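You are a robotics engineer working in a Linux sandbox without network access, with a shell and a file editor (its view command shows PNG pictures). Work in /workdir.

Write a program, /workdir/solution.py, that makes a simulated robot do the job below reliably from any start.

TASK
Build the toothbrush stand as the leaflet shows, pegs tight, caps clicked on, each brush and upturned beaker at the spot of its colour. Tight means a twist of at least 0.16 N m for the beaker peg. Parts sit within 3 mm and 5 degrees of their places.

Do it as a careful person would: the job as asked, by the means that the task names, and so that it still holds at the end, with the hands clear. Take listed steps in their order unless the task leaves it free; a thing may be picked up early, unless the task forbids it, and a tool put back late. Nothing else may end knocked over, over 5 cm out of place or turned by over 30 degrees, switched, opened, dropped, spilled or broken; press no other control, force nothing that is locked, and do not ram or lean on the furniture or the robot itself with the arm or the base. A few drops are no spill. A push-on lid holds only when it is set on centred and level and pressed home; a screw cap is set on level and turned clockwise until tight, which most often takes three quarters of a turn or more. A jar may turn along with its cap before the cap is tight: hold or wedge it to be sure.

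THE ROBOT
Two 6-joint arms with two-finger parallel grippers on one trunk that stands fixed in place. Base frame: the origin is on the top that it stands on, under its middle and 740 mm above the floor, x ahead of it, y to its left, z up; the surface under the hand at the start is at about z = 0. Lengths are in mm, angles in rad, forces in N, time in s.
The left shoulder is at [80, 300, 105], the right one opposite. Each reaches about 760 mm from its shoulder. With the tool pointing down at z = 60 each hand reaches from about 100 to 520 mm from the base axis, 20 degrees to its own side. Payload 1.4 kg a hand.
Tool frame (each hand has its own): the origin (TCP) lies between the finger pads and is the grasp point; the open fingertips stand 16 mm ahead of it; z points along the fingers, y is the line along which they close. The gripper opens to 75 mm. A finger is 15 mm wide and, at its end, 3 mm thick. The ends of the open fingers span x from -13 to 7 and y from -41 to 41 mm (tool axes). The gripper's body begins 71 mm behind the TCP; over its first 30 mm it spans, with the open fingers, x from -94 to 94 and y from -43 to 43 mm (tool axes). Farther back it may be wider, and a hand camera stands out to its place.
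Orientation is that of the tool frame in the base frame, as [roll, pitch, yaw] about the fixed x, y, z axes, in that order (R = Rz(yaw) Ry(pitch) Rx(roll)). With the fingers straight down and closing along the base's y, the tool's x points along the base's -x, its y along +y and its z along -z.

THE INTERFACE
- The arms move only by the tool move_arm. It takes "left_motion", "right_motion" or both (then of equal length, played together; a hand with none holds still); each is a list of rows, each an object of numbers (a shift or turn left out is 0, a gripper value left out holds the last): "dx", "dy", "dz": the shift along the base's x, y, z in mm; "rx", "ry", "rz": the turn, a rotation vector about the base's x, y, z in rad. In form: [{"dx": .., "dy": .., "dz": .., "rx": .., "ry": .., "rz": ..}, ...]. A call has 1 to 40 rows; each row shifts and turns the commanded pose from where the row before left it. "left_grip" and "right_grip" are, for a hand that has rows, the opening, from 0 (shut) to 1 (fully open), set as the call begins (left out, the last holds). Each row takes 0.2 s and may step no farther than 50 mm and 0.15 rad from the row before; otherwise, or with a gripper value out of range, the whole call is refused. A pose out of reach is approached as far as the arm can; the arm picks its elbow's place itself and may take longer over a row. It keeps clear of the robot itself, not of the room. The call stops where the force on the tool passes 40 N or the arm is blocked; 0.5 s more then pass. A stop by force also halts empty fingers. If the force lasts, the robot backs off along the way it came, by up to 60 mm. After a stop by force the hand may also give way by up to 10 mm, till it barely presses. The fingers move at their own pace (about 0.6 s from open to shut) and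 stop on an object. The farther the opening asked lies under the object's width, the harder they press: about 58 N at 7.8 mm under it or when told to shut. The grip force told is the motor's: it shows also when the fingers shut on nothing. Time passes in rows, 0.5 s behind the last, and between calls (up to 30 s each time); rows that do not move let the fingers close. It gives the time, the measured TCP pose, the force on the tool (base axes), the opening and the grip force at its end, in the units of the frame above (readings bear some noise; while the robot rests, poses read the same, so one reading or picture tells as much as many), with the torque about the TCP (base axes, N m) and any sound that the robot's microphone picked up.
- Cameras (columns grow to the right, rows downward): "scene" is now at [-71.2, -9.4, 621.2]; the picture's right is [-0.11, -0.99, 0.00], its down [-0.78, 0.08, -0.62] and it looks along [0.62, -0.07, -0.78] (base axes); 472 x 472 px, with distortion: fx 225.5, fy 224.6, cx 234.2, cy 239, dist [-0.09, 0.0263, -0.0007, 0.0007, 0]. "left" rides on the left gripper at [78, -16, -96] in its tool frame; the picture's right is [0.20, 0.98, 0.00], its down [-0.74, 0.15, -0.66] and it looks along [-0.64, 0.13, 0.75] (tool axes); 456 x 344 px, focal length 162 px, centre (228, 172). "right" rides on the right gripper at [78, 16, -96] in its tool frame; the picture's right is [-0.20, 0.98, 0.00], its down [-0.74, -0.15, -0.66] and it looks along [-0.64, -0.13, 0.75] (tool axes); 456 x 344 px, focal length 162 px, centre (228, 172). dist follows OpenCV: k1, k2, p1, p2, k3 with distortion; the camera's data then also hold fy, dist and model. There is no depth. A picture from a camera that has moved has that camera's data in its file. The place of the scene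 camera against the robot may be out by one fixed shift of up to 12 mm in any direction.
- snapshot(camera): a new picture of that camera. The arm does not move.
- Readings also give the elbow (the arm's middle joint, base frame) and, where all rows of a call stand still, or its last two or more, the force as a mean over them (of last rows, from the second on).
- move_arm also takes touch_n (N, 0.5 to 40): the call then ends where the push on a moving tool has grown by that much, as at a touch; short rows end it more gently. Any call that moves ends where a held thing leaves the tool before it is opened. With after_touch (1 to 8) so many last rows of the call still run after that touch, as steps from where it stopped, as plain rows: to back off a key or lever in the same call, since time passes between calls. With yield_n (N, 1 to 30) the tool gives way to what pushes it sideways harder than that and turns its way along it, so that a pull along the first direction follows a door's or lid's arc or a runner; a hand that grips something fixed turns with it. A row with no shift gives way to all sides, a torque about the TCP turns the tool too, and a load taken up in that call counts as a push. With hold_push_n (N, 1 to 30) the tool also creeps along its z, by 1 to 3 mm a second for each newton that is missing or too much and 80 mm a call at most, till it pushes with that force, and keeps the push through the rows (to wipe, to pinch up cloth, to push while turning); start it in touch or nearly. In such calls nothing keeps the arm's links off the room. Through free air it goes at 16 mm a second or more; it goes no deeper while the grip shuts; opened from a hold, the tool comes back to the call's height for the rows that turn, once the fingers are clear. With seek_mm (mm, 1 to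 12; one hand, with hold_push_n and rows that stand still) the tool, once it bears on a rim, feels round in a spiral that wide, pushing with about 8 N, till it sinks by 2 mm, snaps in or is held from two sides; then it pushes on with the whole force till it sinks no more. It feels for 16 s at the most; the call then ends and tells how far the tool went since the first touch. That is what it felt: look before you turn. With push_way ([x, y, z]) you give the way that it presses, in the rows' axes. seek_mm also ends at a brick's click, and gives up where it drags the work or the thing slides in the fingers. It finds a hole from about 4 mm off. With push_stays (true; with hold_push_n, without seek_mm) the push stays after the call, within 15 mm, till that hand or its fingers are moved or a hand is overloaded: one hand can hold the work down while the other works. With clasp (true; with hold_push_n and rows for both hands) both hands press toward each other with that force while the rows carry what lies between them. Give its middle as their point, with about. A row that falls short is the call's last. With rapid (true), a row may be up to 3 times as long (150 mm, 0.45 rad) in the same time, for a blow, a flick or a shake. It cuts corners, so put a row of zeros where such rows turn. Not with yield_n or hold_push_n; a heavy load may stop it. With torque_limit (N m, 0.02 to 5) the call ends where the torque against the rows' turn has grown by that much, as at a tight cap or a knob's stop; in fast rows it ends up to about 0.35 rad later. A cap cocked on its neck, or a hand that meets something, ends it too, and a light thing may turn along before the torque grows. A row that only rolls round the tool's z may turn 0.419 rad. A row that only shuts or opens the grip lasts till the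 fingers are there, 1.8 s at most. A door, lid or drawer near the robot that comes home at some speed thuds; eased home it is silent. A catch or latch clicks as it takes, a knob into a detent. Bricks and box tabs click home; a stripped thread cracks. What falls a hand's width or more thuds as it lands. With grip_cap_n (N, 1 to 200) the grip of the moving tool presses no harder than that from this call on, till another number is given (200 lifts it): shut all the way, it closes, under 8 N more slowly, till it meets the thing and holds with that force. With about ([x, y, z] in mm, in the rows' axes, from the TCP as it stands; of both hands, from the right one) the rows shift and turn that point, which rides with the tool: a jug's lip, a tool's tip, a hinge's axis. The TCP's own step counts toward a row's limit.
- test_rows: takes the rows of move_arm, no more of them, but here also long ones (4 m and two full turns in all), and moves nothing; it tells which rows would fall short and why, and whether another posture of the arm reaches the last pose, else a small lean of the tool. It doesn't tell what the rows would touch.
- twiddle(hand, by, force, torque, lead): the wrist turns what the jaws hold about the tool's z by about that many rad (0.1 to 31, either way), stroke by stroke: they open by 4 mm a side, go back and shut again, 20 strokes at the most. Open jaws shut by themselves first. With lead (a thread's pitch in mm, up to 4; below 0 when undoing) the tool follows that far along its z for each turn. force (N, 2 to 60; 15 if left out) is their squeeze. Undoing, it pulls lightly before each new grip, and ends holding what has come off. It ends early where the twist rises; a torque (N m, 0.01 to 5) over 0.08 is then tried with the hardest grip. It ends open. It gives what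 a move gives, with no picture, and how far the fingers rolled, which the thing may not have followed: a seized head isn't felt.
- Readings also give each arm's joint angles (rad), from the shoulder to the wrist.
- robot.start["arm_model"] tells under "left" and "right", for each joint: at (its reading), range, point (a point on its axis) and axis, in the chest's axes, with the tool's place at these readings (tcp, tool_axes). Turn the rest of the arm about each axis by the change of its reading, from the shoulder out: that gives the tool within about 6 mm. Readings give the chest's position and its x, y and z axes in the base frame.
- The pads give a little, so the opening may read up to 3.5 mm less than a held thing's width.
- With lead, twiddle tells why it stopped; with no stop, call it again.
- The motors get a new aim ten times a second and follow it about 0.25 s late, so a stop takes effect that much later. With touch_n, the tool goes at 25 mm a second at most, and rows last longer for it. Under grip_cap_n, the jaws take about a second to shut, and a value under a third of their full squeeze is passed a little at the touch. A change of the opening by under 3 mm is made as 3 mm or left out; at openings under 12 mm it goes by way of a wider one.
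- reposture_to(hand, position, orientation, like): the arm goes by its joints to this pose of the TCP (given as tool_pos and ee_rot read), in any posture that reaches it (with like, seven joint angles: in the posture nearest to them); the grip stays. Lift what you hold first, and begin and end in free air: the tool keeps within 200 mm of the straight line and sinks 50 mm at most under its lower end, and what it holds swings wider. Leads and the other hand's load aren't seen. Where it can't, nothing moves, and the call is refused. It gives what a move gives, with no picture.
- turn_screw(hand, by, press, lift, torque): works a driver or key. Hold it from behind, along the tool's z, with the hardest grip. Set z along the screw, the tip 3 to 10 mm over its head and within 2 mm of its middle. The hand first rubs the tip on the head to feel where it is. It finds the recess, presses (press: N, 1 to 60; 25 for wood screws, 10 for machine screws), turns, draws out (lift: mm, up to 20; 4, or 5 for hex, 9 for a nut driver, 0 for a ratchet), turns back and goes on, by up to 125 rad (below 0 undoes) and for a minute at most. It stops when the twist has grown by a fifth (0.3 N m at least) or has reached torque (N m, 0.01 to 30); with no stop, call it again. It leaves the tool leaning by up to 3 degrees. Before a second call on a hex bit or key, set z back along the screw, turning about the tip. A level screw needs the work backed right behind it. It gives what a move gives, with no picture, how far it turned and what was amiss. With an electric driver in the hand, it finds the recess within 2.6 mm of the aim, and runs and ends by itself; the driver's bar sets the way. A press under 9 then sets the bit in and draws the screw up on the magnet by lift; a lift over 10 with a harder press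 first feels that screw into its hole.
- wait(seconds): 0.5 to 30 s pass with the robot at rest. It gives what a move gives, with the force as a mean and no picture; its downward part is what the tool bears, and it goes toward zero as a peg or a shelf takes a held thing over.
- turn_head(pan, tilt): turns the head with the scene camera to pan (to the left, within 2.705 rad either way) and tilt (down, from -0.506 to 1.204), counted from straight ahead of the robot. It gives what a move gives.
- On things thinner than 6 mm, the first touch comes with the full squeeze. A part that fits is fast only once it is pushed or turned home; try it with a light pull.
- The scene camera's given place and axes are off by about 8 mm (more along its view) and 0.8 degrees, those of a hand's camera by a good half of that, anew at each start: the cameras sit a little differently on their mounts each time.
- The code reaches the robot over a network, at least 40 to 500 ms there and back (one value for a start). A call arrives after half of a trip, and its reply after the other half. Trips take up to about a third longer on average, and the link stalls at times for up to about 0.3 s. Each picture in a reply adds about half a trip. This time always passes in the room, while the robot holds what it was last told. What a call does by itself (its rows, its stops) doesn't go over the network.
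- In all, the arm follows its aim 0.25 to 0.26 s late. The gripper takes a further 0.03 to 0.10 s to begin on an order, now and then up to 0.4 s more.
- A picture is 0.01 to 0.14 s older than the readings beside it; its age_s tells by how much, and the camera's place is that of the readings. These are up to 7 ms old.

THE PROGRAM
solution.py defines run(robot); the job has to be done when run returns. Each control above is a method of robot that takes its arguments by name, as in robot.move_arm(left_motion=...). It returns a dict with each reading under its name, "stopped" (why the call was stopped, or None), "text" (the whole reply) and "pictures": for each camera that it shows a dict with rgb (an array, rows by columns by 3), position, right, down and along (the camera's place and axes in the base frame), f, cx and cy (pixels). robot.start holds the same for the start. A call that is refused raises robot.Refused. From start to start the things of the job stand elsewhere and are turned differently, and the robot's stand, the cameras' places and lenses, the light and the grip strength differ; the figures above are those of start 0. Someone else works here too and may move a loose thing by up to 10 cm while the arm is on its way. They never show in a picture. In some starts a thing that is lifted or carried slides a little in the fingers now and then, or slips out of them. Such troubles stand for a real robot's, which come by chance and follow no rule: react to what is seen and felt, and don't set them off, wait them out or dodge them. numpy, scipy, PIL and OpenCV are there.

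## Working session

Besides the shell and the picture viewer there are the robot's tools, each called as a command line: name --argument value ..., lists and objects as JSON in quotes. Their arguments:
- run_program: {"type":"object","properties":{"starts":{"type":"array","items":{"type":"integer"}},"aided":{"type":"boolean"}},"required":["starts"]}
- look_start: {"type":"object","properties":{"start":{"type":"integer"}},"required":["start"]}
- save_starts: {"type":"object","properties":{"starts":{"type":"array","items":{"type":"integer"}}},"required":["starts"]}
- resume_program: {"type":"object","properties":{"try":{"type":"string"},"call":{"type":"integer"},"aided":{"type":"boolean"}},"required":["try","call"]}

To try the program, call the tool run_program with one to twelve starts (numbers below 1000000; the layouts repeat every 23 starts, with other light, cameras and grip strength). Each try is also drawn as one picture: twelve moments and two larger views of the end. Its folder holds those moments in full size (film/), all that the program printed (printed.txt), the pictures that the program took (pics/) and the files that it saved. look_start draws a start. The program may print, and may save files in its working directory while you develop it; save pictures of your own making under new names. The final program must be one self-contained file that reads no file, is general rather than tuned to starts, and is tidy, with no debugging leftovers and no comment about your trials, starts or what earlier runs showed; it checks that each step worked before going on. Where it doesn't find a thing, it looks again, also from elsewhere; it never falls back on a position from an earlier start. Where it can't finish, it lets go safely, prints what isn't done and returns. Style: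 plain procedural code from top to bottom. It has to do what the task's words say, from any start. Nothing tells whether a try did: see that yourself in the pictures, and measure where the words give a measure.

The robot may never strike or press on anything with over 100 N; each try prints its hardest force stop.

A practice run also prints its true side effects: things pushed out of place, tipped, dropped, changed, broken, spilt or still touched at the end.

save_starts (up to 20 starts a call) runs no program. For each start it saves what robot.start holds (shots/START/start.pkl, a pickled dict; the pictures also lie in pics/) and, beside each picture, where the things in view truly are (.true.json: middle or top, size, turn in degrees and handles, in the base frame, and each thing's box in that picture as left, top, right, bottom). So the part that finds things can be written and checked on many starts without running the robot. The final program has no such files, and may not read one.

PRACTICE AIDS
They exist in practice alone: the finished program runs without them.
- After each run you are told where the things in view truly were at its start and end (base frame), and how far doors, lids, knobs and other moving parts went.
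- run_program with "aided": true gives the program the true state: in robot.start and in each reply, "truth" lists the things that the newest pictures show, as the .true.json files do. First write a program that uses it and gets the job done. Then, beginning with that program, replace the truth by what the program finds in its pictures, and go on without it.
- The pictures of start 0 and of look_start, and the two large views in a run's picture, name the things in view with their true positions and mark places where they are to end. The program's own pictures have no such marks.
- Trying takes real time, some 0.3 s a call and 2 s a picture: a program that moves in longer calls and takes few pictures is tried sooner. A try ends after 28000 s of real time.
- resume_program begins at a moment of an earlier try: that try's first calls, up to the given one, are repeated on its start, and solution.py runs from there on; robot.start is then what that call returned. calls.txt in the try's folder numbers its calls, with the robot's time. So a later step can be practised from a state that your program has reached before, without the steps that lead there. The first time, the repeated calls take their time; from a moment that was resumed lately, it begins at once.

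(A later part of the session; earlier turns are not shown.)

```bash
cd /workdir/dev; cp -r ../src ../v/src_bak1; python - <<'E'
from ed import *
s=open('/workdir/src/b_parts.py').read()
s=s[:s.index('def joint(')]+'''def joint(rims=(), ends=((0, 0, 0),), tilts=(-0.3, 0.6), care=0.5, play=(0.3, 0.003, 0.03), drop=0.0):
    """How a thing goes into its place.

    Its ends pass rims at these heights over the place, with the hand tilted to it by no more than tilts. Let go,
    it sinks by drop and rests with some play: sideways, in tilt and in yaw.
    """
    return Bag(rims=rims, lift=max([24] + [rim + 14 for rim in rims]), ends=np.array(ends, float), tilts=tilts, care=care,
               play=play, drop=drop)


JOINTS = {
    "table": joint(tilts=(-PI, PI), care=0, play=(1, 0.01, 0.02)),
    "holder": joint([13], tilts=(-PI, PI), care=0),
    "rack": joint([46], tilts=(-0.3, 1.35), care=0, play=(1, 0.02, 0.1)),
    "dish": joint([6], [(-70, 0, 0), (70, 0, 0)], play=(0.5, 0.003, 0.005)),
    "post": joint([13], tilts=(-0.55, 0.95)),
    "bridge": joint([21], [(-SOCKET_X, 0, 0), (SOCKET_X, 0, 0)], play=(0.5, 0.003, 0.004)),
    "cap": joint([9], play=(0.5, 0.01, 0)),
    "peg": joint([10.5], tilts=(0, 0)),
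    "beaker": joint([84], tilts=(-0.6, 1.1), play=(2, 0.015, 0)),
    "brush": joint([86, 5.7], tilts=(-0.3, 1.35), play=(2, 0.03, 0.1), drop=8),
}
'''
open('/workdir/src/b_parts.py','w').write(s)

sub('h_move','''    for pose in chain(arm.shoulder, np.array(aims))[6]:''','''    for pose in chain(arm.shoulder, np.clip(aims, LOWEST - 0.058, HIGHEST + 0.058))[6]:''')
sub('h_move','''        aims.append(np.clip(aim, LOWEST - 0.058, HIGHEST + 0.058))''','''        aims.append(aim)''')
sub('h_move','''    arm.aim = solve(arm.shoulder, arm.command)
    note_joints(arm, solve(arm.shoulder, tool))
''','''    arm.aim = solve(arm.shoulder, arm.command)
    note_joints(arm, solve(arm.shoulder, tool))
    arm.clicked |= "click" in reply["text"]


def check_grip(arm):
    """Notices when a held thing has left the fingers."""
    thing = arm.held
    if thing and arm.reply["stopped"]:
        note(arm, world.robot.wait(seconds=1))
    if thing and arm.gap < arm.move.width - 6:
        arm.held = thing.holder = None
        lose(thing, tool_now(arm)[:3, 3])
        raise Setback("the %s slipped out of the fingers" % thing.name)
''')
sub('h_move','''        if "out of reach" in reply["text"]:
            take_command(arm)
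''','''        if "out of reach" in reply["text"]:
            take_command(arm)
        check_grip(arm)
''')
sub('h_move','''    if not glide(arm, np.concatenate([np.linspace(a, b, 3 + int(travel(a, b) / 45))[1:] for a, b in zip(way, way[1:])]), gap):
''','''    legs = [a + (b - a) * np.sin(np.linspace(0, PI / 2, 4 + int(travel(a, b) / 45))[1:, None]) ** 2 for a, b in zip(way, way[1:])]
    if not glide(arm, np.concatenate(legs), gap):
''')
s=open('/workdir/src/h_move.py').read()
s=s[:s.index('def line(')]+'''def reach(arm, tool):
    joints = joints_for(arm, tool)
    if np.isnan(joints).any():
        raise NoWay("out of the %s arm's reach" % arm.side)
    return joints


def between(start, goal, shares):
    """Poses on the straight way from one pose to another."""
    steps = np.array(shares)[:, None] * np.r_[goal[:3, 3] - start[:3, 3], untwist(goal @ inv(start))[3:]]
    return pose_of(twist(steps)[:, :3, :3] @ start[:3, :3], start[:3, 3] + steps[:, :3])


def slide(arm, goal, pace=6.0, gap=None, **options):
    """Moves the tool in a straight line, by about pace mm a row."""
    way = untwist(inv(tool_now(arm)) @ goal)
    count = 1 + int(max(norm(way[:3]), 150 * norm(way[3:])) / pace)
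    return glide(arm, reach(arm, between(tool_now(arm), goal, np.arange(1, count + 1) / count)), gap, **options)


def levers(arm, joints, point):
    """How a point that rides on the tool moves with each joint."""
    frames = true_frames(arm, joints)
    return np.array([np.cross(frames[k][:3, AXES[k]], point - frames[k][:3, 3]) for k in range(6)])


def swoop(arm, tool, point, beyond):
    """Comes down through a pose of the tool from just above it, with care for one point.

    Creeping joints stick and jump, so four of them get there first, all from one side, and only two do the descent.
    """
    joints, up = reach(arm, tool), np.zeros(6)
    up[2:4] = np.linalg.lstsq(levers(arm, joints, point)[2:4].T, [0, 0, 1], rcond=0.12)[0]
    aside = -0.01 * (up == 0)
    path = [joints + share * aside + height * up for share, height in ((1, 7), (1, 7), (0.5, 6))]
    glide(arm, path + [joints + height * up for height in np.linspace(5, -beyond, int(3 + beyond / 2))], free=False)


def press(arm, pose, force, rows=6):
    """Aims so that the held thing, once at a pose, bears there with a force. A tremor keeps the joints from sticking."""
    joints = reach(arm, pose @ inv(arm.held.pose))
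    aim = joints + arm.lag.mean(0) + levers(arm, joints, pose[:3, 3]) @ force / STIFFNESS
    size = (arm.lag[1] - arm.lag[0]) / 2 + [1, 0.5, 0.5, 2, 2, 1] / LEVERS
    waves = np.sin(RANDOM.uniform(0, 2 * PI, 6) + np.arange(rows)[:, None] * RANDOM.uniform(1.3, 2.2, 6))
    send(arm, np.r_[aim + size * waves, [aim]])
'''
open('/workdir/src/h_move.py','w').write(s)

sub('g_plan','''    room = np.minimum(points[:, 2] - sizes - world.floor * beyond_wrist, SIGHT)''','''    floor = 130 * any(thing.pose is None for thing in world.things)
    room = np.minimum(points[:, 2] - sizes - floor * beyond_wrist, SIGHT)''')
sub('d_filter','floor=0.0, unseen=None, spots=0)','unseen=None, interest=None, spots=0)')
sub('i_survey','''    world.floor, world.interest = 130, foot.pose[:3, 3]
''','''    world.interest = foot.pose[:3, 3]
''')
sub('i_survey','''    world.floor = 0
''','')
sub('i_survey','''def find_again(thing, view):
    """A thing that is not where it was may have been moved; it stays on the map unless it turns up elsewhere."""
    pose, thing.pose = thing.pose, None
    if find(thing, view):
''','''def lose(thing, near):
    """Takes a thing off the map; the search for it begins near a point."""
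    thing.pose, thing.place, thing.handled, thing.joint, thing.stops = None, None, True, JOINTS["table"], []
    world.unseen, world.interest = table_points(), near


def find_again(thing, view):
    """A thing that is not where it was may have been moved; it stays on the map unless it turns up close by."""
    pose, thing.pose = thing.pose, None
    if find(thing, view, carry(pose, thing.points.mean(0))):
''')
sub('i_survey','''def find(thing, view):''','''def find(thing, view, near=None):''')
sub('i_survey','''    poses = guesses(thing, view, unexplained(view, stage(view)), thing.kind.rests[:None if thing.handled else 1])
''','''    poses = guesses(thing, view, unexplained(view, stage(view)), thing.kind.rests[:None if thing.handled else 1])
    poses = [pose for pose in poses if near is None or norm(carry(pose, thing.points.mean(0)) - near) < 140]
''')
sub('y_setup','held=None, reply=start,','held=None, reply=start, clicked=False,')
sub('j_grasp','''               goal=end.pose @ turn(Z, (end.copies[k] - start.copies[k]) * 2 * PI / thing.kind.symmetry), joint=end.joint,
               place=place if end is sites[1] else None, cost=totals[0],''','''               goal=(place if end is sites[1] else end.pose) @ turn(Z, turns * 2 * PI / thing.kind.symmetry),
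               joint=end.joint, place=place if end is sites[1] else None, cost=totals[0],''')
sub('j_grasp','''    which = (k[1], start.copies[k] * period + k[2])
''','''    which, turns = (k[1], start.copies[k] * period + k[2]), end.copies[k] - start.copies[k]
''')

open('/workdir/src/k_steps.py','w').write('''

# ---------------------------------------------------------------- taking and setting down

def look(arm, *first):
    return study(snap(arm.side), first)


def set_gap(arm, gap, **options):
    send(arm, [arm.aim], gap, **options)


def relax(arm):
    """Aims the joints at where they are, so that the hand presses on nothing."""
    send(arm, [arm.joints + arm.lag.mean(0)])


def pick(move):
    thing, arm = move.thing, move.arm
    planned = thing.pose @ move.grasp
    go(arm, reach(arm, planned @ shift(z=-move.back)), move.opening)
    for back in (move.back, 12):
        if back < move.back:
            slide(arm, thing.pose @ move.grasp @ shift(z=-back))
        loosen(thing, 0.15 * play_of(thing))
        if look(arm, thing)[0] is False and back == move.back:
            lose(thing, middle_of(thing))
            raise Setback("the %s is not where it was" % thing.name)
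        miss = untwist(inv(planned) @ thing.pose @ move.grasp)
        if norm(miss[:3]) > 8 or norm(miss[3:]) > 0.15:
            slide(arm, planned @ shift(z=-move.back))
            raise Setback("the %s lies elsewhere than thought" % thing.name)
    goal, lead = thing.pose @ move.grasp, np.zeros(3)
    for attempt in range(4):
        if attempt:
            slide(arm, shift(*lead) @ goal @ shift(z=-12))
        slide(arm, shift(*lead) @ goal, 4)
        miss = untwist(inv(tool_now(arm)) @ goal)
        print("    reach", miss[:3].round(1))  # dev
        if norm(miss[:3] / [2.5, 3.5, 3]) < 1:
            break
        lead += 0.4 * goal[:3, :3] @ miss[:3]
    set_gap(arm, 0, grip_cap_n=thing.kind.squeeze)
    print("    gap", arm.gap, arm.reply[arm.side + "_grasp_force"])  # dev
    if not -4.5 < arm.gap - move.width < 3:
        thing.missed.append(move.key)
        set_gap(arm, move.opening)
        slide(arm, tool_now(arm) @ shift(z=-move.back))
        raise Setback("the fingers did not close on the %s" % thing.name)
    move.origin, move.origin_joint = thing.pose, thing.joint
    miss = untwist(inv(tool_now(arm)) @ goal)
    pose = twist(miss * [1, 0, 1, 0, 1, 0]) @ inv(move.grasp)
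    believe(thing, pose, adjoint(inv(pose)) * [0.8, 0.4, 0.8, 0.008, 0.008, 0.008])
    arm.held, arm.move, thing.holder, thing.handled, thing.place, thing.missed = thing, move, arm, True, None, []
    slide(arm, shift(z=thing.joint.lift) @ tool_now(arm))
    check_held(arm)


def check_held(arm):
    thing = arm.held
    loosen(thing, 0.02 * play_of(thing))
    look(arm, thing)
    print("    held", untwist(thing.pose @ arm.move.grasp).round(3), arm.gap)  # dev


def let_go(arm):
    thing, joint = arm.held, arm.move.joint
    relax(arm)
    pose = shift(z=-joint.drop) @ tool_now(arm) @ thing.pose
    arm.held = thing.holder = None
    believe(thing, pose, doubt_of(pose, 1 + joint.play[0], 1 + joint.drop / 3, 0.02 + joint.play[1], 0.02 + joint.play[2]))
    thing.joint, thing.stops = joint, arm.move.stops
    set_gap(arm, arm.move.opening)
    slide(arm, tool_now(arm) @ shift(z=-arm.move.back))
    return look(arm, thing)[0]


# ---------------------------------------------------------------- fitting things into their places

def goal_of(move):
    return move.goal if move.place is None else named("foot")[0].pose @ move.goal


def tool_for(arm, height):
    """The tool's pose that has the held thing at a height over its goal."""
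    return shift(z=height) @ goal_of(arm.move) @ inv(arm.held.pose)


def misses(arm):
    """Where the held thing's ends are, counted from where the goal has them."""
    ends = arm.move.joint.ends
    return carry(tool_now(arm) @ arm.held.pose, ends) - carry(goal_of(arm.move), ends)


def height(arm):
    return misses(arm)[:, 2].max()


def bring(arm, lift):
    """Carries the held thing to a height over its goal, which may have been moved meanwhile."""
    for _ in range(4):
        go(arm, reach(arm, tool_for(arm, lift)))
        check_held(arm)
        if np.abs(misses(arm) - [0, 0, lift]).max() < 12:
            return
    raise Setback("could not bring the %s over its place" % arm.held.name)


def draw_out(arm, rim):
    if misses(arm)[:, 2].min() < rim - 2:
        press(arm, shift(z=rim + 4) @ goal_of(arm.move), [0, 0, 0], 4)
    slide(arm, tool_for(arm, rim + 7), 4, free=False)


def tip_in(arm, rim):
    """The dish dips a corner into the recess, slides to the end wall, lowers its long edge and slides to the side wall."""
    goal, (length, width, _) = goal_of(arm.move), arm.held.points.max(0)
    for end, side in RANDOM.permutation([(-1, -1), (-1, 1), (1, -1), (1, 1)]):
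        corner = shift(length * end, width * side)
        poses = [goal @ shift(-back * end, -aside * side, rim - 3) @ corner @ turn(Y, end * pitch) @ turn(X, -side * 0.12) @ inv(corner)
                 for back, aside, pitch in ((6, 4, 0.05), (0, 4, 0.05), (0, 4, 0), (0, 0, 0))]
        if not np.isnan(joints_for(arm, np.array(poses) @ inv(arm.held.pose), lean=0)).any():
            break
    slide(arm, shift(z=8) @ poses[0] @ inv(arm.held.pose))
    slide(arm, poses[0] @ inv(arm.held.pose), 2, free=False)
    state(arm, "entry %d %d" % (end, side))  # dev
    for pose, force in zip(poses[1:] + [goal], [(1.2, 0, -1.5), (0.9, 0, -2), (0, 1.6, -2), (0, 0.6, -3)]):
        press(arm, pose, goal[:3, :3] @ (np.array(force) * [end, side, 1]))
        state(arm, "tip")  # dev


def pass_rim(arm, rim):
    """Pecks at the opening until the held thing goes in."""
    move, lead = arm.move, np.zeros(3)
    for attempt in range(20):
        if attempt:
            draw_out(arm, rim)
        else:
            slide(arm, tool_for(arm, rim + 6))
        if attempt % 2 == 0:
            check_held(arm)
        stray = RANDOM.normal(0, min(0.15 * attempt, 1.5), 3) * [1, 1, 0]
        if move.joint is JOINTS["dish"]:
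            tip_in(arm, rim)
        elif move.joint.play[0] > 0.8:
            slide(arm, shift(*(lead + 2 * stray)) @ tool_for(arm, rim + 4), 3)
            slide(arm, shift(*(lead + 2 * stray)) @ tool_for(arm, rim - 5.5), 2.5, free=False)
        else:
            swoop(arm, shift(*(lead + stray)) @ tool_for(arm, rim), goal_of(move)[:3, 3] + [0, 0, rim], 4)
        state(arm, "peck")  # dev
        lead -= 0.6 * np.clip(misses(arm).mean(0) - stray, -3, 3) * [1, 1, 0]
        if height(arm) > rim - 4:
            press(arm, shift(*stray) @ shift(z=rim - 6) @ goal_of(move), [0, 0, -1])
            state(arm, "rub")  # dev
        if len(move.joint.ends) > 1 and height(arm) < rim - 2:
            check_held(arm)
        if height(arm) < rim - 3.5:
            return
    draw_out(arm, rim)
    raise Setback("the %s does not go in" % arm.held.name)


def lower(arm):
    """Lowers a loosely fitting thing to the middle of its place."""
    lead = np.zeros(3)
    for attempt in range(5):
        slide(arm, shift(*lead) @ tool_for(arm, 8))
        slide(arm, shift(*lead) @ tool_for(arm, -1.5), 2.5, free=False)
        state(arm, "lower")  # dev
        if norm(misses(arm)[0, :2]) < 1.3 or arm.move.place is None:
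            break
        lead -= 0.6 * np.clip(misses(arm)[0], -3, 3) * [1, 1, 0]


def push_home(arm):
    for force in (2, 4, 7):
        press(arm, goal_of(arm.move), [0, 0, -force])
        state(arm, "home")  # dev
        if height(arm) < 1.5:
            break


def click_on(arm):
    arm.clicked = False
    for force in (5, 12, 19, 26, 33):
        press(arm, goal_of(arm.move), [0, 0, -force], 4)
        state(arm, "click")  # dev
        if arm.clicked:
            break
    press(arm, goal_of(arm.move), [0, 0, -2], 3)


def screw_on(arm):
    pass


def deliver(arm):
    joint = arm.move.joint
    bring(arm, joint.lift)
    for rim in joint.rims:
        pass_rim(arm, rim)
    if joint is JOINTS["peg"]:
        return screw_on(arm)
    if joint is JOINTS["cap"]:
        click_on(arm)
    elif joint.play[0] < 0.8:
        push_home(arm)
    elif not joint.drop:
        lower(arm)
    return let_go(arm)


def off_place(thing, place):
    """How far a thing's middle is from its place, and by what angle it leans."""
    rest = named("foot")[0].pose @ place @ shift(z=-thing.joint.drop)
    return norm(middle_of(thing) - carry(rest, thing.points.mean(0))), norm(np.cross(thing.pose[:3, Z], rest[:3, Z]))


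def make(move):
    thing, arm = move.thing, move.arm
    print("move", thing.name, thing.paint, arm.side, "tilt %.0f cost %.1f" % (np.degrees(move.tilt), move.cost), goal_of(move)[:3, 3].round())  # dev
    pick(move)
    seen = deliver(arm)
    if move.place is not None:
        distance, lean = off_place(thing, move.place)
        print("placed", thing.name, seen, "%.1f %.3f" % (distance, lean), untwist(inv(goal_of(move)) @ thing.pose)[[0, 1, 2, 5]].round(2))  # dev
        thing.place = move.place
        if distance < 2.5 and thing.joint.play[0] < 0.8:
            rest = goal_of(move)
            believe(thing, rest, doubt_of(rest, thing.joint.play[0], 0.2, *thing.joint.play[1:]), named("foot")[0])


def tasks_of(step):
    """The things that could go to the open places of a step."""
    return [(thing, place) for name, paint, place in step if not any(thing.place is place for thing in named(name))
            for thing in named(name) if thing.place is None and paint in (None, thing.paint)]


def recover():
    for arm in world.arms:
        if arm.held:
            move = arm.move
            move.goal, move.joint, move.place, move.stops = move.origin, move.origin_joint, None, []
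            move.thing.missed.append(move.key)
            deliver(arm)


def build():
    setbacks = 0
    for step in world.steps:
        while tasks_of(step):
            checkpoint()  # dev
            try:
                recover()
                study(snap("scene"))
                explore(world.things)
                make(choose(tasks_of(step)))
            except Setback as setback:
                print("Setback:", setback)
                setbacks += 1
                if setbacks > 6:
                    raise


def places():
    """The steps of the leaflet: each a list of a kind of thing, its paint if that matters, and its place on the foot."""
    brushes, beakers = linear_sum_assignment(-world.spots[:4, :4])[1], linear_sum_assignment(-world.spots[4:, 4:])[1] + 4
    return [[("dish", None, shift(z=14.5))], [("post", None, shift(x, 0, 7.5)) for x in (-SOCKET_X, SOCKET_X)],
            [("bridge", None, shift(z=100.8))], [("cap", None, shift(x, 0, 112.8)) for x in (-SOCKET_X, SOCKET_X)],
            [("peg", None, shift(x, 0, FOOT_TOP)) for x in (-STUD_X, STUD_X)],
            [("beaker", paint, shift(SPOTS[k, 0], 0, 31.5)) for paint, k in zip(SPOT_PAINTS[4:], beakers)],
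            [("brush", paint, shift(SPOTS[k, 0], 0, 27)) for paint, k in zip(SPOT_PAINTS, brushes)]]
''')
s=open('tail.py').read()
s=s.replace('''LOG = open("log.txt", "w", buffering=1)''','''LOG = open("log.txt", "w", buffering=1)
GLIDES = open("glides.txt", "w", buffering=1)
_print = print


def print(*a, file=None, **k):
    if file:
        return _print(*a, file=file, **k)
    _print(*a, file=LOG, **k)
    if not str(a[0]).startswith((" ", "#", "==")):
        _print(*a, **k)


def state(arm, tag):
    goal = goal_of(arm.move)
    print("    %s" % tag, (untwist(inv(goal) @ tool_now(arm) @ arm.held.pose) * [1, 1, 1, 1e3, 1e3, 1e3]).round(1), np.round(arm.reply[arm.side + "_force"]), "t=%.0f" % world.robot.time)
''')
open('tail.py','w').write(s)
sub('h_move','file=LOG)  # dev','file=GLIDES)  # dev')
E
cat fakebot.py | head -130
```

```text
"""offline stand-in: python fakebot.py start [seed] [trouble]; runs /workdir/solution.py"""
from fake import *
import os,runpy
from scipy.spatial.transform import Rotation as Rot
inv=np.linalg.inv
COL=dict(table=(0,0,0),cream=(.42,.03,.4),white=(.31,.01,.5),paper=(.34,.0,.35),dark=(.2,0,-1.2),wood=(.82,.08,-.05),green=(.18,.38,-.3),orange=(1.4,.08,-.1),yellow=(1.5,.5,0),pink=(.5,-.33,.1),red=(1.3,-.45,-.5),wall=(.17,-.01,.1))
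def rgb(p):
    a,g,l=np.array(COL[p])+[-.42,0,4.65];m=l-g/3
    return np.exp([m+a/2,m+g,m-a/2])-4
class Refused(Exception): pass
class Fake:
    Refused=Refused
    def __init__(s,start,seed,trouble):
        s.m,s.v0=truth_world(start);m=s.m;s.W=W=m.world;s.R=R=np.random.default_rng(seed);s.t=0;s.trouble=trouble
        s.st=pickle.load(open(f'/workdir/shots/{start}/start.pkl','rb'));W.scene.pose=m.twist(R.normal(size=6)*[6,6,6,.01,.01,.01]);W.spots=np.eye(6)
        W.things=[t for t in W.things if t.pose is not None]
        s.places=[(n,m.named('foot')[0].pose@p) for st in m.places() for n,_,p in st]+[('brush',m.named('rack')[0].pose@m.shift(x,0,4)) for x in(-60,-20,20,60)]
        for a in W.arms:
            a.joints=m.solve(a.shoulder,a.command);a.errors[:6]=R.normal(size=6)*[.008,.012,.02,.04,.015,.04];a.errors[12:]=0
            a.base.pose=m.shift(*(a.command-m.tool_now(a))[:3,3]*[1,.3,0.2])@a.base.pose;a.mount.pose=a.mount.pose@m.twist(R.normal(size=6)*[3,3,3,.006,.006,.006])
        s.start=dict(s.reply(),pictures={c:s.render(c) for c in('scene','left','right')})
    def reply(s,stopped=None,text=''):
        r=dict(time_s=s.t,stopped=stopped,text=text)
        for a in s.W.arms:
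            T=s.m.chain(a.shoulder,a.joints)[6];h=a.side
            r.update({h+'_tool_pos':T[:3,3].tolist(),h+'_ee_rot':Rot.from_matrix(T[:3,:3]).as_euler('xyz').tolist(),h+'_finger_gap':a.gap,h+'_force':[0,0,0],h+'_grasp_force':0,h+'_wrist_torque':[0,0,0]})
        return r
    def render(s,c):
        m=s.m;a=next((a for a in s.W.arms if a.side==c),None);p=dict(s.st['pictures'][c])
        if a:
            G=m.chain(a.shoulder,a.joints)[6]@a.given_mount;p.update(position=G[:3,3],right=G[:3,0],down=G[:3,1],along=G[:3,2])
        v=m.Bag(arm=a,given=m.given_pose(p),focal=np.array([p['f'],p.get('fy',p['f'])]),middle=np.array([p['cx'],p['cy']])-.5,lens=np.array(p.get('dist',[0.]*5)),joints={b.side:b.joints for b in s.W.arms},
            hands={b.side:m.Bag(name='hand',paint='dark',solids=m.hand_solids(b.gap),gap=b.gap,holder=b,pose=np.eye(4),slot=None) for b in s.W.arms})
        H,Wd=np.shape(p['rgb'])[:2];Hc=210 if a else H;S=m.stage(v);eye=m.eye_of(v)[0];S.things=[e for e in S.things if e[0].name!='wall']
        def shade(px):
            rays=m.rays_of(v,px);d,o=m.first_hits(S.things,rays)
            w=rays@eye[:3,:3].T;dt=eye[2,3]/np.maximum(-w[:,2],1e-4);L=m.carry(inv(m.named('foot')[0].pose),eye[:3,3]+w*dt[:,None])
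            out=np.where(((abs(L[:,0])<760)&(L[:,1]<510)&(L[:,1]>-400))[:,None],rgb('table'),rgb('wall'))
            for n,(t,P) in enumerate(S.things):
                k=np.flatnonzero(o==n)
                if not len(k): continue
                X=m.carry(inv(P),rays[k]*d[k,None]);B=[b for b in t.solids if b.role!='mark']
                D=np.concatenate([np.where(((X@b.normals.T-b.offsets).max(1)<.01)[:,None],X@b.normals.T-b.offsets,-99) for b in B],1)
                N=np.concatenate([b.normals for b in B])[D.argmax(1)]@(eye@P)[:3,:3].T;col=np.tile(rgb(t.paint),(len(k),1))
                for b in t.solids:
                    if b.role=='mark':
                        ins=(X@b.normals.T-b.offsets).max(1)<(.8 if t.name=='brush' else .01);sp=np.linalg.norm(m.SPOTS-b.centre,axis=1)
                        col[ins]=rgb(m.SPOT_PAINTS[sp.argmin()]) if t.name=='foot' and sp.min()<2 else rgb('white') if t.name=='brush' else rgb('dark')
                out[k]=col*(.85+.15*N[:,2:]+.05*N[:,:1])
            u=m.unit(rays);al=u@S.centres.T;hit=(((S.centres**2).sum(1)-al**2<(S.radii*.85)**2)&(al>0)&(al<(np.minimum(d,dt)*np.linalg.norm(rays,axis=1))[:,None])).any(1)
            out[hit]=rgb('dark');return out
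        g=np.stack(np.meshgrid(np.arange(0,Wd,2),np.arange(0,Hc,2)),-1).astype(float)
        im=shade(g.reshape(-1,2)+.5).reshape(len(g),-1,3).repeat(2,0).repeat(2,1)
        e=(cv2.dilate(im,np.ones((5,5)))-cv2.erode(im,np.ones((5,5)))).max(2)>4;px=np.argwhere(e)[:,::-1].astype(float)
        im[e]=(sum((shade(px+o)/255)**2.2 for o in((-.37,-.12),(.12,-.37),(.37,.12),(-.12,.37)))/4)**(1/2.2)*255
        full=np.tile(rgb('dark'),(H,Wd,1));full[:Hc]=im
        p['rgb']=np.clip(cv2.GaussianBlur((full/255)**2.2,(0,0),.5)**(1/2.2)*255+s.R.normal(size=full.shape),0,255).astype(np.uint8);return p
    def snapshot(s,camera):
        s.t+=.5;p=s.render(camera);cv2.imwrite('last_%s.png'%camera,p['rgb'][...,::-1]);return dict(pictures={camera:p},text='')
    def arm(s,h): return next(a for a in s.W.arms if a.side==h)
    def grip(s,a,gap):
        m=s.m;T=m.tool_now(a)
        if a.held and gap>a.gap+1:
            t=a.held;t.pose=T@t.pose;a.held=t.holder=None
            for n,P in s.places:
                E=inv(P)@t.pose
                if n==t.name and np.linalg.norm(E[:2,3])<3 and -30<E[2,3]<12:
                    print('   [fake] placed',n,E[:3,3].round(1));t.pose=P@m.turn(2,np.arctan2(E[1,0],E[0,0]))@m.shift(z=-8*(n=='brush' and P[2,3]>10));break
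            else: t.pose=m.shift(z=-m.carry(t.pose,t.points)[:,2].min())@t.pose
        elif a.held: return
        if gap<a.gap-3:
            for t in s.W.things:
                if not t.loose or t.holder: continue
                X=m.carry(inv(T)@t.pose,m.surface_points(t.solids,3)) if np.linalg.norm(m.middle_of(t)-T[:3,3])<110 else np.zeros((0,3))
                X=X[(X[:,2]<15)&(X[:,2]>-20)&(X[:,0]<8)&(X[:,0]>-14)&(abs(X[:,1])<a.gap/2+1)]
                if len(X) and np.ptp(X[:,1])>max(gap,5):
                    gap=np.ptp(X[:,1])-1;t.pose=m.shift(y=-(X[:,1].max()+X[:,1].min())/2)@inv(T)@t.pose;t.holder=a;a.held=t;break
        a.gap=gap
    def step(s,a):
        m=s.m;aim=m.solve(a.shoulder,a.command)
        if np.isnan(aim).any() or abs(aim[3])>1.537 or abs(aim[5])>2.06: print('   [fake] OUT OF REACH',aim);return
        before=a.joints;a.joints=np.clip(a.joints,aim-m.FRICTION,aim+m.FRICTION);s.t+=.2
        if a.held:
            t=a.held;P=m.tool_now(a)@t.pose;low=m.carry(P,t.points)[:,2].min()
            for n,G in s.places:
                if n==t.name and np.linalg.norm((inv(G)@P)[:2,3])<3 and P[2,3]-G[2,3]>-30: low=min(low,P[2,3]-G[2,3]+8*(n=='brush' and G[2,3]>10))
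            if low<0: a.joints=m.joints_for(a,m.shift(z=-low)@m.tool_now(a),.2,0)
        return before
    def move_arm(s,**kw):
        m=s.m;s.t+=.7
        for a in s.W.arms:
            rows=kw.get(a.side+'_motion')
            if rows is None: continue
            assert 1<=len(rows)<=40
            if a.side+'_grip' in kw: s.grip(a,75*kw[a.side+'_grip'])
            Q=[];m.other_arm(a).rest=m.other_arm(a).joints
            if 'hold_push_n' in kw:
                P=m.tool_now(a)@(a.held.pose if a.held else np.eye(4))
                d=min([P[2,3]-G[2,3] for n,G in s.places if a.held and n==a.held.name and np.linalg.norm((inv(G)@P)[:2,3])<3]+[5])
                a.joints=m.joints_for(a,m.shift(z=-d)@m.tool_now(a),.2,0);a.command=m.chain(a.shoulder,a.joints)[6]
                return s.reply(text='heard: a click')
            for r in rows:
                d=np.array([r.get(k,0) for k in('dx','dy','dz','rx','ry','rz')]);assert np.linalg.norm(d[:3])<=50 and np.linalg.norm(d[3:])<=.15,d
                a.command=m.pose_of(m.twist(d)[:3,:3]@a.command[:3,:3],a.command[:3,3]+d[:3]);s.step(a);Q.append(a.joints)
                if a.held and m.tool_now(a)[2,3]>70 and np.linalg.norm(d[:2])>20 and s.R.random()<.02*s.trouble:
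                    t=a.held;p=m.tool_now(a)[:2,3]+s.R.normal(size=2)*30;a.held=t.holder=None;a.gap=0;rest=t.kind.rests[s.R.integers(len(t.kind.rests))]
                    s.put(t,p,rest);print('   [fake] DROP',t.name,m.middle_of(t).round());a.command=m.chain(a.shoulder,a.joints)[6]
                    return s.reply('the held thing left the tool')
            c=m.clearance(a,Q,a.gap,ignoring=None)
            if c.min()<-4 and len(rows)>1: print('   [fake] CLEARANCE',c.min().round(1))
            if len(rows)>8 and s.R.random()<.03*s.trouble:
                L=[t for t in s.W.things if t.loose and not t.holder and t.pose[2,3]<16 and m.distances(m.middle_of(t)[None],m.named('foot')[0])[0]>10 and t.name not in m.FIXTURES]
                if L: t=L[s.R.integers(len(L))];s.put(t,m.middle_of(t)[:2]+s.R.normal(size=2)*50,m.shift(*-t.pose[:2,3])@t.pose);print('   [fake] MOVED',t.name,m.middle_of(t).round())
        return s.reply()
    def put(s,t,p,rest):
        m=s.m
        for k in range(500):
            t.pose=m.shift(*(p+s.R.normal(size=2)*k))@m.turn(2,s.R.uniform(-3,3))@m.shift(*-m.carry(rest,t.points).mean(0)[:2])@rest
            if min(m.distances(m.carry(t.pose,t.points),o).min() for o in m.obstacles() if o is not t)>12: break
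    def reposture_to(s,hand,position,orientation):
        a=s.arm(hand);a.command=s.m.pose_of(Rot.from_euler('xyz',orientation).as_matrix(),np.array(position));s.step(a);return s.reply()
    def twiddle(s,hand,**kw):
        a=s.arm(hand);s.grip(a,a.gap+8);s.t+=15;return s.reply(text='the twist reached the torque')
    def wait(s,seconds): s.t+=seconds;return s.reply()
    def turn_head(s,pan,tilt): return s.reply()
if __name__=='__main__':
    A=list(map(int,sys.argv[1:]))+[0,0];os.chdir('/workdir');F=Fake(*A[:3]);code=open('solution.py').read();d='/tmp/fake%d'%A[0];os.makedirs(d,exist_ok=True);os.chdir(d)
    for f in glob.glob('*.pkl'): os.remove(f)
    import types;M=types.ModuleType('sol');open('sol.py','w').write(code);exec(compile(code,d+'/sol.py','exec'),M.__dict__);M.run(F)
```

```bash
cd /workdir/dev; export OMP_NUM_THREADS=1; cat > x5.py <<'E'
PEGS=[0]
def screw_on(arm):
    PEGS[0]+=1
    for f in (1,3):
        press(arm, goal_of(arm.move), [0, 0, -f]);state(arm,"seat")
    relax(arm);state(arm,"relaxed");check_held(arm)
    for k in range(7):
        reply=world.robot.twiddle(hand=arm.side,by=4.0,force=15,torque=(0.2,0.35)[PEGS[0]%2],lead=1.0)
        note(arm,reply);state(arm,"twiddled gap %.1f"%arm.gap);print("     ",arm.joints.round(2),reply[arm.side+"_wrist_torque"],[k for k in reply if not k.startswith(("left","right"))])
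        if k==0: print("  TEXT",reply["text"])
        t=" ".join(extra(reply)).lower()
        if "twist" in t and "no " not in t or "torque" in t: break
    take_command(arm)
    set_gap(arm,0,grip_cap_n=200);relax(arm);state(arm,"gripped %.1f"%arm.gap)
    q=arm.joints.copy()
    for d in (.015,.025,.035,.045,0):
        send(arm,[q+arm.lag.mean(0)+[0,0,0,0,0,d]]*3);print("     test",d,((arm.joints-q)*1e3).round(1),arm.reply[arm.side+"_wrist_torque"])
    check_held(arm)
    return let_go(arm)
_places=places
def places(): return _places()[4:6]
E
python build.py exp=x5.py; time python fakebot.py 3 | tail -30; python build.py; time python fakebot.py 5 | tail -50
```

```text
back 507.0751662685618
move peg white left tilt -45 cost 12.4 [240. 280.   0.]
move peg white left tilt 0 cost 5.6 [263.  85.  20.]
   [fake] placed peg [ 1.6  0.2 -0. ]
   [fake] placed peg [-1.1 -0.3  0. ]
placed peg True 0.2 0.001 [ 0.    0.18 -0.1   0.01]
move peg white left tilt 68 cost 12.1 [150. -80.   0.]
move peg white right tilt 0 cost 5.6 [ 262. -206.   21.]
placed peg True 20.9 0.019 [  4.59   0.93 -20.5    0.  ]
move beaker orange right tilt 7 cost 6.1 [ 262. -206.   32.]
   [fake] placed beaker [-0.2  0.  -0. ]
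placed beaker True 0.3 0.001 [0.06 0.18 0.28 0.  ]
move beaker green right tilt 22 cost 6.3 [263.  85.  31.]
   [fake] placed beaker [-0.7 -1.2 -0. ]
placed beaker True 0.3 0.002 [-0.07  0.14 -0.13  0.02]
END t=330 cpu=46
   [fake] CLEARANCE -9.2
   [fake] CLEARANCE -4.5
   [fake] CLEARANCE -4.1
   [fake] CLEARANCE -5.7
   [fake] CLEARANCE -8.7
placed cap False 8.1 0.029 [-0.12  4.11 -7.11 -0.01]
move cap dark right tilt 0 cost 7.3 [ 257. -145.  113.]
   [fake] CLEARANCE -8.4
   [fake] CLEARANCE -9.5
   [fake] CLEARANCE -12.2
   [fake] CLEARANCE -11.4
   [fake] CLEARANCE -6.1
   [fake] placed cap [-1.   0.9 -0. ]
placed cap True 0.1 0.007 [0.05 0.12 0.02 0.  ]
move peg white left tilt 68 cost 12.4 [150. -20.   0.]
move peg white right tilt 0 cost 5.8 [ 256. -204.   21.]
placed peg None 328.1 0.004 [262.05 195.9   71.89  -0.  ]
move peg white left tilt 52 cost 12.3 [300. 250.   0.]
move peg white left tilt 0 cost 5.9 [258.  86.  21.]
placed peg None 273.3 0.002 [  17.97 -271.77   71.82    0.  ]
move beaker green right tilt 22 cost 6.2 [258.  86.  32.]
   [fake] placed beaker [-0.2 -1.1 -0. ]
placed beaker True 0.4 0.002 [ 0.06 -0.25 -0.25  0.01]
move beaker orange right tilt 15 cost 6.2 [ 256. -204.   32.]
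   [fake] placed beaker [-0.1 -0.2 -0. ]
placed beaker True 0.1 0.001 [-0.   -0.06  0.05  0.  ]
move brush yellow right tilt 60 cost 7.4 [257. -41.  27.]
   [fake] placed brush [-0.1  0.4  0.9]
placed brush True 2.6 0.022 [ 0.29 -0.31 -9.34 -0.23]
move brush dark right tilt 60 cost 7.9 [ 257. -113.   27.]
   [fake] CLEARANCE -4.2
   [fake] placed brush [1.4 1.4 1. ]
placed brush True 0.9 0.018 [-0.34  0.59 -8.44 -0.14]
move brush pink right tilt 75 cost 10.3 [257. -77.  27.]
Setback: no clear way for the right arm
   [fake] placed brush [-0.3 -0.3 -0.1]
move brush pink right tilt 75 cost 16.3 [ 362. -435.    4.]
   [fake] placed brush [ 0.  -0.8 -0.1]
move brush pink right tilt 68 cost 9.1 [257. -77.  27.]
   [fake] placed brush [ 0.9  0.5 -0.2]
placed brush True 1.1 0.007 [-0.05  0.3  -7.45  0.01]
move brush red right tilt 30 cost 14.4 [ 363. -315.    4.]
   [fake] CLEARANCE -8.6
   [fake] placed brush [ 0.3 -0.5 -0. ]
move brush red left tilt 75 cost 8.4 [258.  -5.  27.]
Setback: no clear way for the left arm
move brush red left tilt 75 cost 8.4 [258.  -5.  27.]
   [fake] placed brush [-1.5  1.4  0.7]
placed brush True 1.8 0.020 [-0.16 -0.46 -6.75 -0.01]
END t=836 cpu=105
real	0m46.671s
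user	0m44.271s
sys	0m2.235s

real	1m45.822s
user	1m41.488s
sys	0m4.086s
```

```bash
cd /workdir; python dev/build.py exp=x5.py
```

```text
(no output)
```

run_program --starts '[0,1,3,5]'

```text
start 0: the program ran to its end; ended at 516 s after 99 calls; force stops 0; side effects: stand peg1 is still touched; picture: runs/014_start0/film.png
truly, at the start (base frame, mm): drip dish middle [486.0, 249.0, 10.0], turned 94.0 degrees; brush bridge middle [436.0, -156.0, 6.0], turned 128.0 degrees; bamboo post middle [378.0, 243.0, 65.0], turned -90.0 degrees; bamboo post middle [378.0, 187.0, 65.0], turned -90.0 degrees; green beaker middle [374.0, -525.0, 43.0], turned -119.0 degrees; orange beaker middle [231.0, -334.0, 43.0], turned 126.0 degrees; red toothbrush middle [365.0, -355.0, 97.0], turned -90.0 degrees; yellow toothbrush middle [365.0, -435.0, 97.0], turned -90.0 degrees; pink toothbrush middle [365.0, -315.0, 97.0], turned -90.0 degrees; black toothbrush middle [365.0, -395.0, 97.0], turned -90.0 degrees; post cap middle [132.0, 37.0, 9.0], turned 167.0 degrees; beaker peg middle [163.0, 344.0, 16.0], turned 74.0 degrees; post cap middle [181.0, 238.0, 9.0], turned 179.0 degrees; beaker peg middle [375.0, 317.0, 16.0], turned -45.0 degrees; mouthwash bottle middle [703.0, 470.0, 107.0], turned -95.0 degrees; lid middle [703.0, 470.0, 202.0], turned -95.0 degrees
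truly, at the end (base frame, mm): drip dish middle [486.0, 249.0, 10.0], turned 94.0 degrees; brush bridge middle [436.0, -156.0, 6.0], turned 128.0 degrees; bamboo post middle [378.0, 243.0, 65.0], turned -90.0 degrees; bamboo post middle [378.0, 187.0, 65.0], turned -90.0 degrees; green beaker middle [374.0, -525.0, 43.0], turned -119.0 degrees; orange beaker middle [231.0, -334.0, 43.0], turned 126.0 degrees; red toothbrush middle [365.0, -355.0, 97.0], turned -90.0 degrees; yellow toothbrush middle [365.0, -435.0, 97.0], turned -90.0 degrees; pink toothbrush middle [365.0, -315.0, 97.0], turned -90.0 degrees; black toothbrush middle [365.0, -395.0, 97.0], turned -90.0 degrees; post cap middle [132.0, 37.0, 9.0], turned 167.0 degrees; beaker peg middle [163.0, 344.0, 16.0], turned 74.0 degrees; post cap middle [181.0, 238.0, 9.0], turned 179.0 degrees; beaker peg middle [279.0, 88.0, 71.0], turned -76.0 degrees; stand foot middle [270.0, -57.0, 16.0], turned -94.0 degrees; leaflet middle [650.0, -28.0, 133.0], turned -87.0 degrees
back 536.5723813758643
move peg white left tilt 60 cost 12.1 [120. -50.   0.]
move peg white left tilt 0 cost 5.6 [245.  87.  21.]
Setback: the peg slipped out of the fingers
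move peg white left tilt 0 cost 5.6 [245.  87.  21.]
Setback: the peg is not where it was
move peg white left tilt 0 cost 5.6 [245.  87.  21.]
Setback: the peg is not where it was
move peg white left tilt 0 cost 5.6 [245.  87.  21.]
Setback: the peg is not where it was
move peg white left tilt 0 cost 5.6 [245.  87.  21.]
Setback: the peg is not where it was
move peg white left tilt 0 cost 5.6 [245.  87.  21.]
Setback: the peg is not where it was
move peg white left tilt 0 cost 5.6 [245.  87.  21.]
Setback: the peg is not where it was
Traceback (most recent call last):
  File "solution.py", line 1778, in run
    _run(Counted(robot, 0))
    ~~~~^^^^^^^^^^^^^^^^^^^
  File "solution.py", line 1703, in run
    build()
    ~~~~~^^
  File "solution.py", line 1651, in build
    make(choose(tasks_of(step)))
    ~~~~^^^^^^^^^^^^^^^^^^^^^^^^
  File "solution.py", line 1798, in make
    return _make(move)
  File "solution.py", line 1616, in make
    pick(move)
    ~~~~^^^^^^
  File "solution.py", line 1422, in pick
    raise Setback("the %s is not where it was" % thing.name)
<run_path>.Setback: the peg is not where it was

END t=516 cpu=27

start 1: the program ran to its end; ended at 595 s after 114 calls; force stops 0; side effects: none; picture: runs/014_start1/film.png
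truly, at the start (base frame, mm): drip dish middle [450.0, 70.0, 10.0], turned 63.0 degrees; brush bridge middle [450.0, -171.0, 6.0], turned -60.0 degrees; bamboo post middle [378.0, 193.0, 65.0], turned -90.0 degrees; bamboo post middle [378.0, 137.0, 65.0], turned -90.0 degrees; green beaker middle [293.0, -606.0, 43.0], turned -120.0 degrees; orange beaker middle [216.0, -361.0, 43.0], turned -138.0 degrees; red toothbrush middle [365.0, -405.0, 97.0], turned -90.0 degrees; yellow toothbrush middle [365.0, -485.0, 97.0], turned -90.0 degrees; pink toothbrush middle [365.0, -365.0, 97.0], turned -90.0 degrees; black toothbrush middle [365.0, -445.0, 97.0], turned -90.0 degrees; post cap middle [284.0, 155.0, 9.0], turned -88.0 degrees; beaker peg middle [205.0, 370.0, 16.0], turned -170.0 degrees; post cap middle [143.0, 222.0, 9.0], turned -115.0 degrees; beaker peg middle [325.0, 313.0, 16.0], turned -108.0 degrees; mouthwash bottle middle [703.0, 420.0, 107.0], turned -95.0 degrees; lid middle [703.0, 420.0, 202.0], turned -95.0 degrees
truly, at the end (base frame, mm): drip dish middle [450.0, 70.0, 10.0], turned 63.0 degrees; brush bridge middle [450.0, -171.0, 6.0], turned -60.0 degrees; bamboo post middle [379.0, 193.0, 65.0], turned -90.0 degrees; bamboo post middle [378.0, 137.0, 65.0], turned -90.0 degrees; green beaker middle [293.0, -606.0, 43.0], turned -120.0 degrees; orange beaker middle [216.0, -361.0, 43.0], turned -138.0 degrees; red toothbrush middle [365.0, -405.0, 97.0], turned -90.0 degrees; yellow toothbrush middle [365.0, -485.0, 97.0], turned -90.0 degrees; pink toothbrush middle [365.0, -365.0, 97.0], turned -90.0 degrees; black toothbrush middle [365.0, -445.0, 97.0], turned -90.0 degrees; post cap middle [288.0, 186.0, 9.0], turned -85.0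 degrees; beaker peg middle [122.0, 377.0, 16.0], turned -164.0 degrees; beaker peg middle [241.0, 451.0, 27.0], turned 6.0 degrees; stand foot middle [193.0, 278.0, 27.0], turned -119.0 degrees
back 529.4482635932586
move peg white left tilt 60 cost 11.9 [120. -80.   0.]
move peg white left tilt 0 cost 5.6 [256.  35.  21.]
Setback: the peg slipped out of the fingers
move peg white left tilt 68 cost 11.9 [150. -50.   0.]
Setback: out of the left arm's reach
move peg white left tilt 60 cost 12.6 [150.  10.   0.]
Setback: out of the left arm's reach
move peg white left tilt 52 cost 12.3 [150.  10.   0.]
Setback: the peg lies elsewhere than thought
move peg white left tilt 52 cost 12.3 [150. -50.   0.]
* 2, gap, **options)
  File "solution.py", line 989, in send
    take_command(arm)
    ~~~~~~~~~~~~^^^^^
  File "solution.py", line 967, in take_command
    note(arm, world.robot.reposture_to(hand=arm.side, position=arm.command[:3, 3].tolist(),
              ~~~~~~~~~~~~~~~~~~~~~~~~^^^^^^^^^^^^^^^^^^^^^^^^^^^^^^^^^^^^^^^^^^^^^^^^^^^^^
                                       orientation=Rotation.from_matrix(arm.command[:3, :3]).as_euler("xyz").tolist()))
                                       ^^^^^^^^^^^^^^^^^^^^^^^^^^^^^^^^^^^^^^^^^^^^^^^^^^^^^^^^^^^^^^^^^^^^^^^^^^^^^^^
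  File "solution.py", line 1717, in call
    reply = getattr(self.robot, name)(**kw)
           ~~~~~~~~~~~~^^
Refused: it found no way there; nothing moved

END t=594 cpu=36

start 3: the program ran to its end; ended at 861 s after 246 calls; force stops 0; side effects: none; picture: runs/014_start3/film.png
truly, at the start (base frame, mm): drip dish middle [416.0, 31.0, 10.0], turned -21.0 degrees; brush bridge middle [433.0, -171.0, 6.0], turned 114.0 degrees; bamboo post middle [378.0, 243.0, 65.0], turned -90.0 degrees; bamboo post middle [378.0, 187.0, 65.0], turned -90.0 degrees; green beaker middle [230.0, -504.0, 43.0], turned 167.0 degrees; orange beaker middle [121.0, -169.0, 43.0], turned 175.0 degrees; red toothbrush middle [365.0, -355.0, 97.0], turned -90.0 degrees; yellow toothbrush middle [368.0, -431.0, 97.0], turned -105.0 degrees; pink toothbrush middle [365.0, -315.0, 97.0], turned -90.0 degrees; black toothbrush middle [365.0, -395.0, 97.0], turned -90.0 degrees; post cap middle [159.0, 152.0, 9.0], turned -36.0 degrees; beaker peg middle [276.0, 324.0, 16.0], turned -22.0 degrees; post cap middle [272.0, 191.0, 9.0], turned 90.0 degrees; beaker peg middle [447.0, 283.0, 16.0], turned 96.0 degrees; mouthwash bottle middle [703.0, 470.0, 107.0], turned -95.0 degrees; lid middle [703.0, 470.0, 202.0], turned -95.0 degrees
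truly, at the end (base frame, mm): drip dish middle [414.0, 26.0, 10.0], turned -21.0 degrees; brush bridge middle [433.0, -171.0, 6.0], turned 114.0 degrees; bamboo post middle [391.0, 230.0, 68.0], turned -93.0 degrees; bamboo post middle [378.0, 187.0, 65.0], turned -90.0 degrees; green beaker middle [230.0, -504.0, 43.0], turned 167.0 degrees; orange beaker middle [121.0, -169.0, 43.0], turned 175.0 degrees; red toothbrush middle [365.0, -355.0, 97.0], turned -90.0 degrees; yellow toothbrush middle [368.0, -431.0, 97.0], turned -105.0 degrees; pink toothbrush middle [365.0, -315.0, 97.0], turned -90.0 degrees; black toothbrush middle [365.0, -395.0, 97.0], turned -90.0 degrees; post cap middle [204.0, 129.0, 9.0], turned -150.0 degrees; beaker peg middle [153.0, 338.0, 16.0], turned -60.0 degrees; beaker peg middle [269.0, 277.0, 30.0], turned 111.0 degrees; stand foot middle [244.0, 164.0, 30.0], turned 120.0 degrees; mouthwash bottle middle [703.0, 470.0, 107.0], turned -95.0 degrees; lid middle [703.0, 470.0, 202.0], turned -95.0 degrees
truly, parts that move: shower gel bottle flip lid turns from 0 (shut) to 150 (open) degrees: -0 at the start, -0 to -0 on the way, -0 at the end
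back 525.2719337272993
move peg white left tilt -45 cost 12.3 [120. -20.   0.]
Setback: the fingers did not close on the peg
move peg white left tilt -52 cost 12.4 [210. 400.   0.]
move peg white left tilt 0 cost 5.6 [258.  86.  21.]
Setback: the peg slipped out of the fingers
Setback: the left arm was stopped on its way
Setback: could not find: peg
move peg white left tilt -75 cost 13.7 [120. 100.   0.]
Setback: the peg is not where it was
move peg white left tilt 60 cost 11.9 [150.  10.   0.]
Setback: the peg is not where it was
move peg white left tilt 90 cost 18.4 [238. 245.  14.]
move peg white left tilt 68 cost 12.0 [150.  10.   0.]
Setback: the peg is not where it was
Traceback (most recent call last):
  File "solution.py", line 1778, in run
    _run(Counted(robot, 0))
    ~~~~^^^^^^^^^^^^^^^^^^^
  File "solution.py", line 1703, in run
    build()
    ~~~~~^^
  File "solution.py", line 1651, in build
    make(choose(tasks_of(step)))
    ~~~~^^^^^^^^^^^^^^^^^^^^^^^^
  File "solution.py", line 1798, in make
    return _make(move)
  File "solution.py", line 1616, in make
    pick(move)
    ~~~~^^^^^^
  File "solution.py", line 1422, in pick
    raise Setback("the %s is not where it was" % thing.name)
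<run_path>.Setback: the peg is not where it was

END t=861 cpu=75

start 5: the program ran to its end; ended at 1332 s after 548 calls; force stops 0; side effects: stand peg1 is still touched; picture: runs/014_start5/film.png
truly, at the start (base frame, mm): drip dish middle [417.0, 32.0, 10.0], turned -165.0 degrees; brush bridge middle [90.0, -80.0, 6.0], turned 88.0 degrees; bamboo post middle [378.0, 243.0, 65.0], turned -90.0 degrees; bamboo post middle [378.0, 187.0, 65.0], turned -90.0 degrees; green beaker middle [220.0, -451.0, 43.0], turned 92.0 degrees; orange beaker middle [198.0, -353.0, 43.0], turned -29.0 degrees; red toothbrush middle [365.0, -355.0, 97.0], turned -90.0 degrees; yellow toothbrush middle [363.0, -435.0, 97.0], turned -105.0 degrees; pink toothbrush middle [365.0, -315.0, 97.0], turned -90.0 degrees; black toothbrush middle [362.0, -395.0, 96.0], turned -100.0 degrees; post cap middle [262.0, 165.0, 9.0], turned -92.0 degrees; beaker peg middle [356.0, 429.0, 16.0], turned -55.0 degrees; post cap middle [189.0, 199.0, 9.0], turned -101.0 degrees; beaker peg middle [467.0, 313.0, 16.0], turned 83.0 degrees; mouthwash bottle middle [703.0, 470.0, 107.0], turned -95.0 degrees; stand foot middle [258.0, -60.0, 16.0], turned -90.0 degrees
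truly, at the end (base frame, mm): drip dish middle [417.0, 32.0, 10.0], turned -165.0 degrees; brush bridge middle [90.0, -80.0, 6.0], turned 88.0 degrees; bamboo post middle [378.0, 243.0, 65.0], turned -90.0 degrees; bamboo post middle [378.0, 187.0, 65.0], turned -90.0 degrees; green beaker middle [220.0, -451.0, 43.0], turned 92.0 degrees; orange beaker middle [198.0, -353.0, 43.0], turned -29.0 degrees; red toothbrush middle [365.0, -355.0, 97.0], turned -90.0 degrees; yellow toothbrush middle [363.0, -435.0, 97.0], turned -105.0 degrees; pink toothbrush middle [365.0, -315.0, 97.0], turned -90.0 degrees; black toothbrush middle [362.0, -395.0, 96.0], turned -100.0 degrees; post cap middle [268.0, 171.0, 9.0], turned -86.0 degrees; beaker peg middle [299.0, 142.0, 88.0], turned 116.0 degrees; post cap middle [189.0, 199.0, 9.0], turned -101.0 degrees; beaker peg middle [260.0, 83.0, 86.0], turned 38.0 degrees; stand foot middle [283.0, 1.0, 24.0], turned -96.0 degrees; leaflet middle [659.0, -69.0, 133.0], turned -94.0 degrees
back 557.6545112868523
move peg white left tilt 52 cost 12.0 [360. 100.   0.]
move peg white left tilt 0 cost 5.6 [252.  85.  20.]
Setback: the peg slipped out of the fingers
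Setback: the left arm was stopped on its way
move peg white left tilt -45 cost 12.5 [ 90. 100.   0.]
move peg white left tilt 0 cost 5.6 [252.  85.  20.]
Setback: the peg does not go in
move peg white left tilt 0 cost 5.6 [252.  85.  20.]
Setback: the peg does not go in
move peg white left tilt 0 cost 5.6 [252.  85.  20.]
Setback: the peg does not go in
move peg white left tilt 0 cost 5.6 [252.  85.  20.]
Setback: the peg does not go in
move peg white left tilt 0 cost 5.6 [252.  85.  20.]
Setback: the peg does not go in
Traceback (most recent call last):
  File "solution.py", line 1778, in run
    _run(Counted(robot, 0))
    ~~~~^^^^^^^^^^^^^^^^^^^
  File "solution.py", line 1703, in run
    build()
    ~~~~~^^
  File "solution.py", line 1651, in build
    make(choose(tasks_of(step)))
    ~~~~^^^^^^^^^^^^^^^^^^^^^^^^
  File "solution.py", line 1798, in make
    return _make(move)
  File "solution.py", line 1617, in make
    seen = deliver(arm)
  File "solution.py", line 1595, in deliver
    pass_rim(arm, rim)
    ~~~~~~~~^^^^^^^^^^
  File "solution.py", line 1554, in pass_rim
    raise Setback("the %s does not go in" % arm.held.name)
<run_path>.Setback: the peg does not go in

END t=1332 cpu=66
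```

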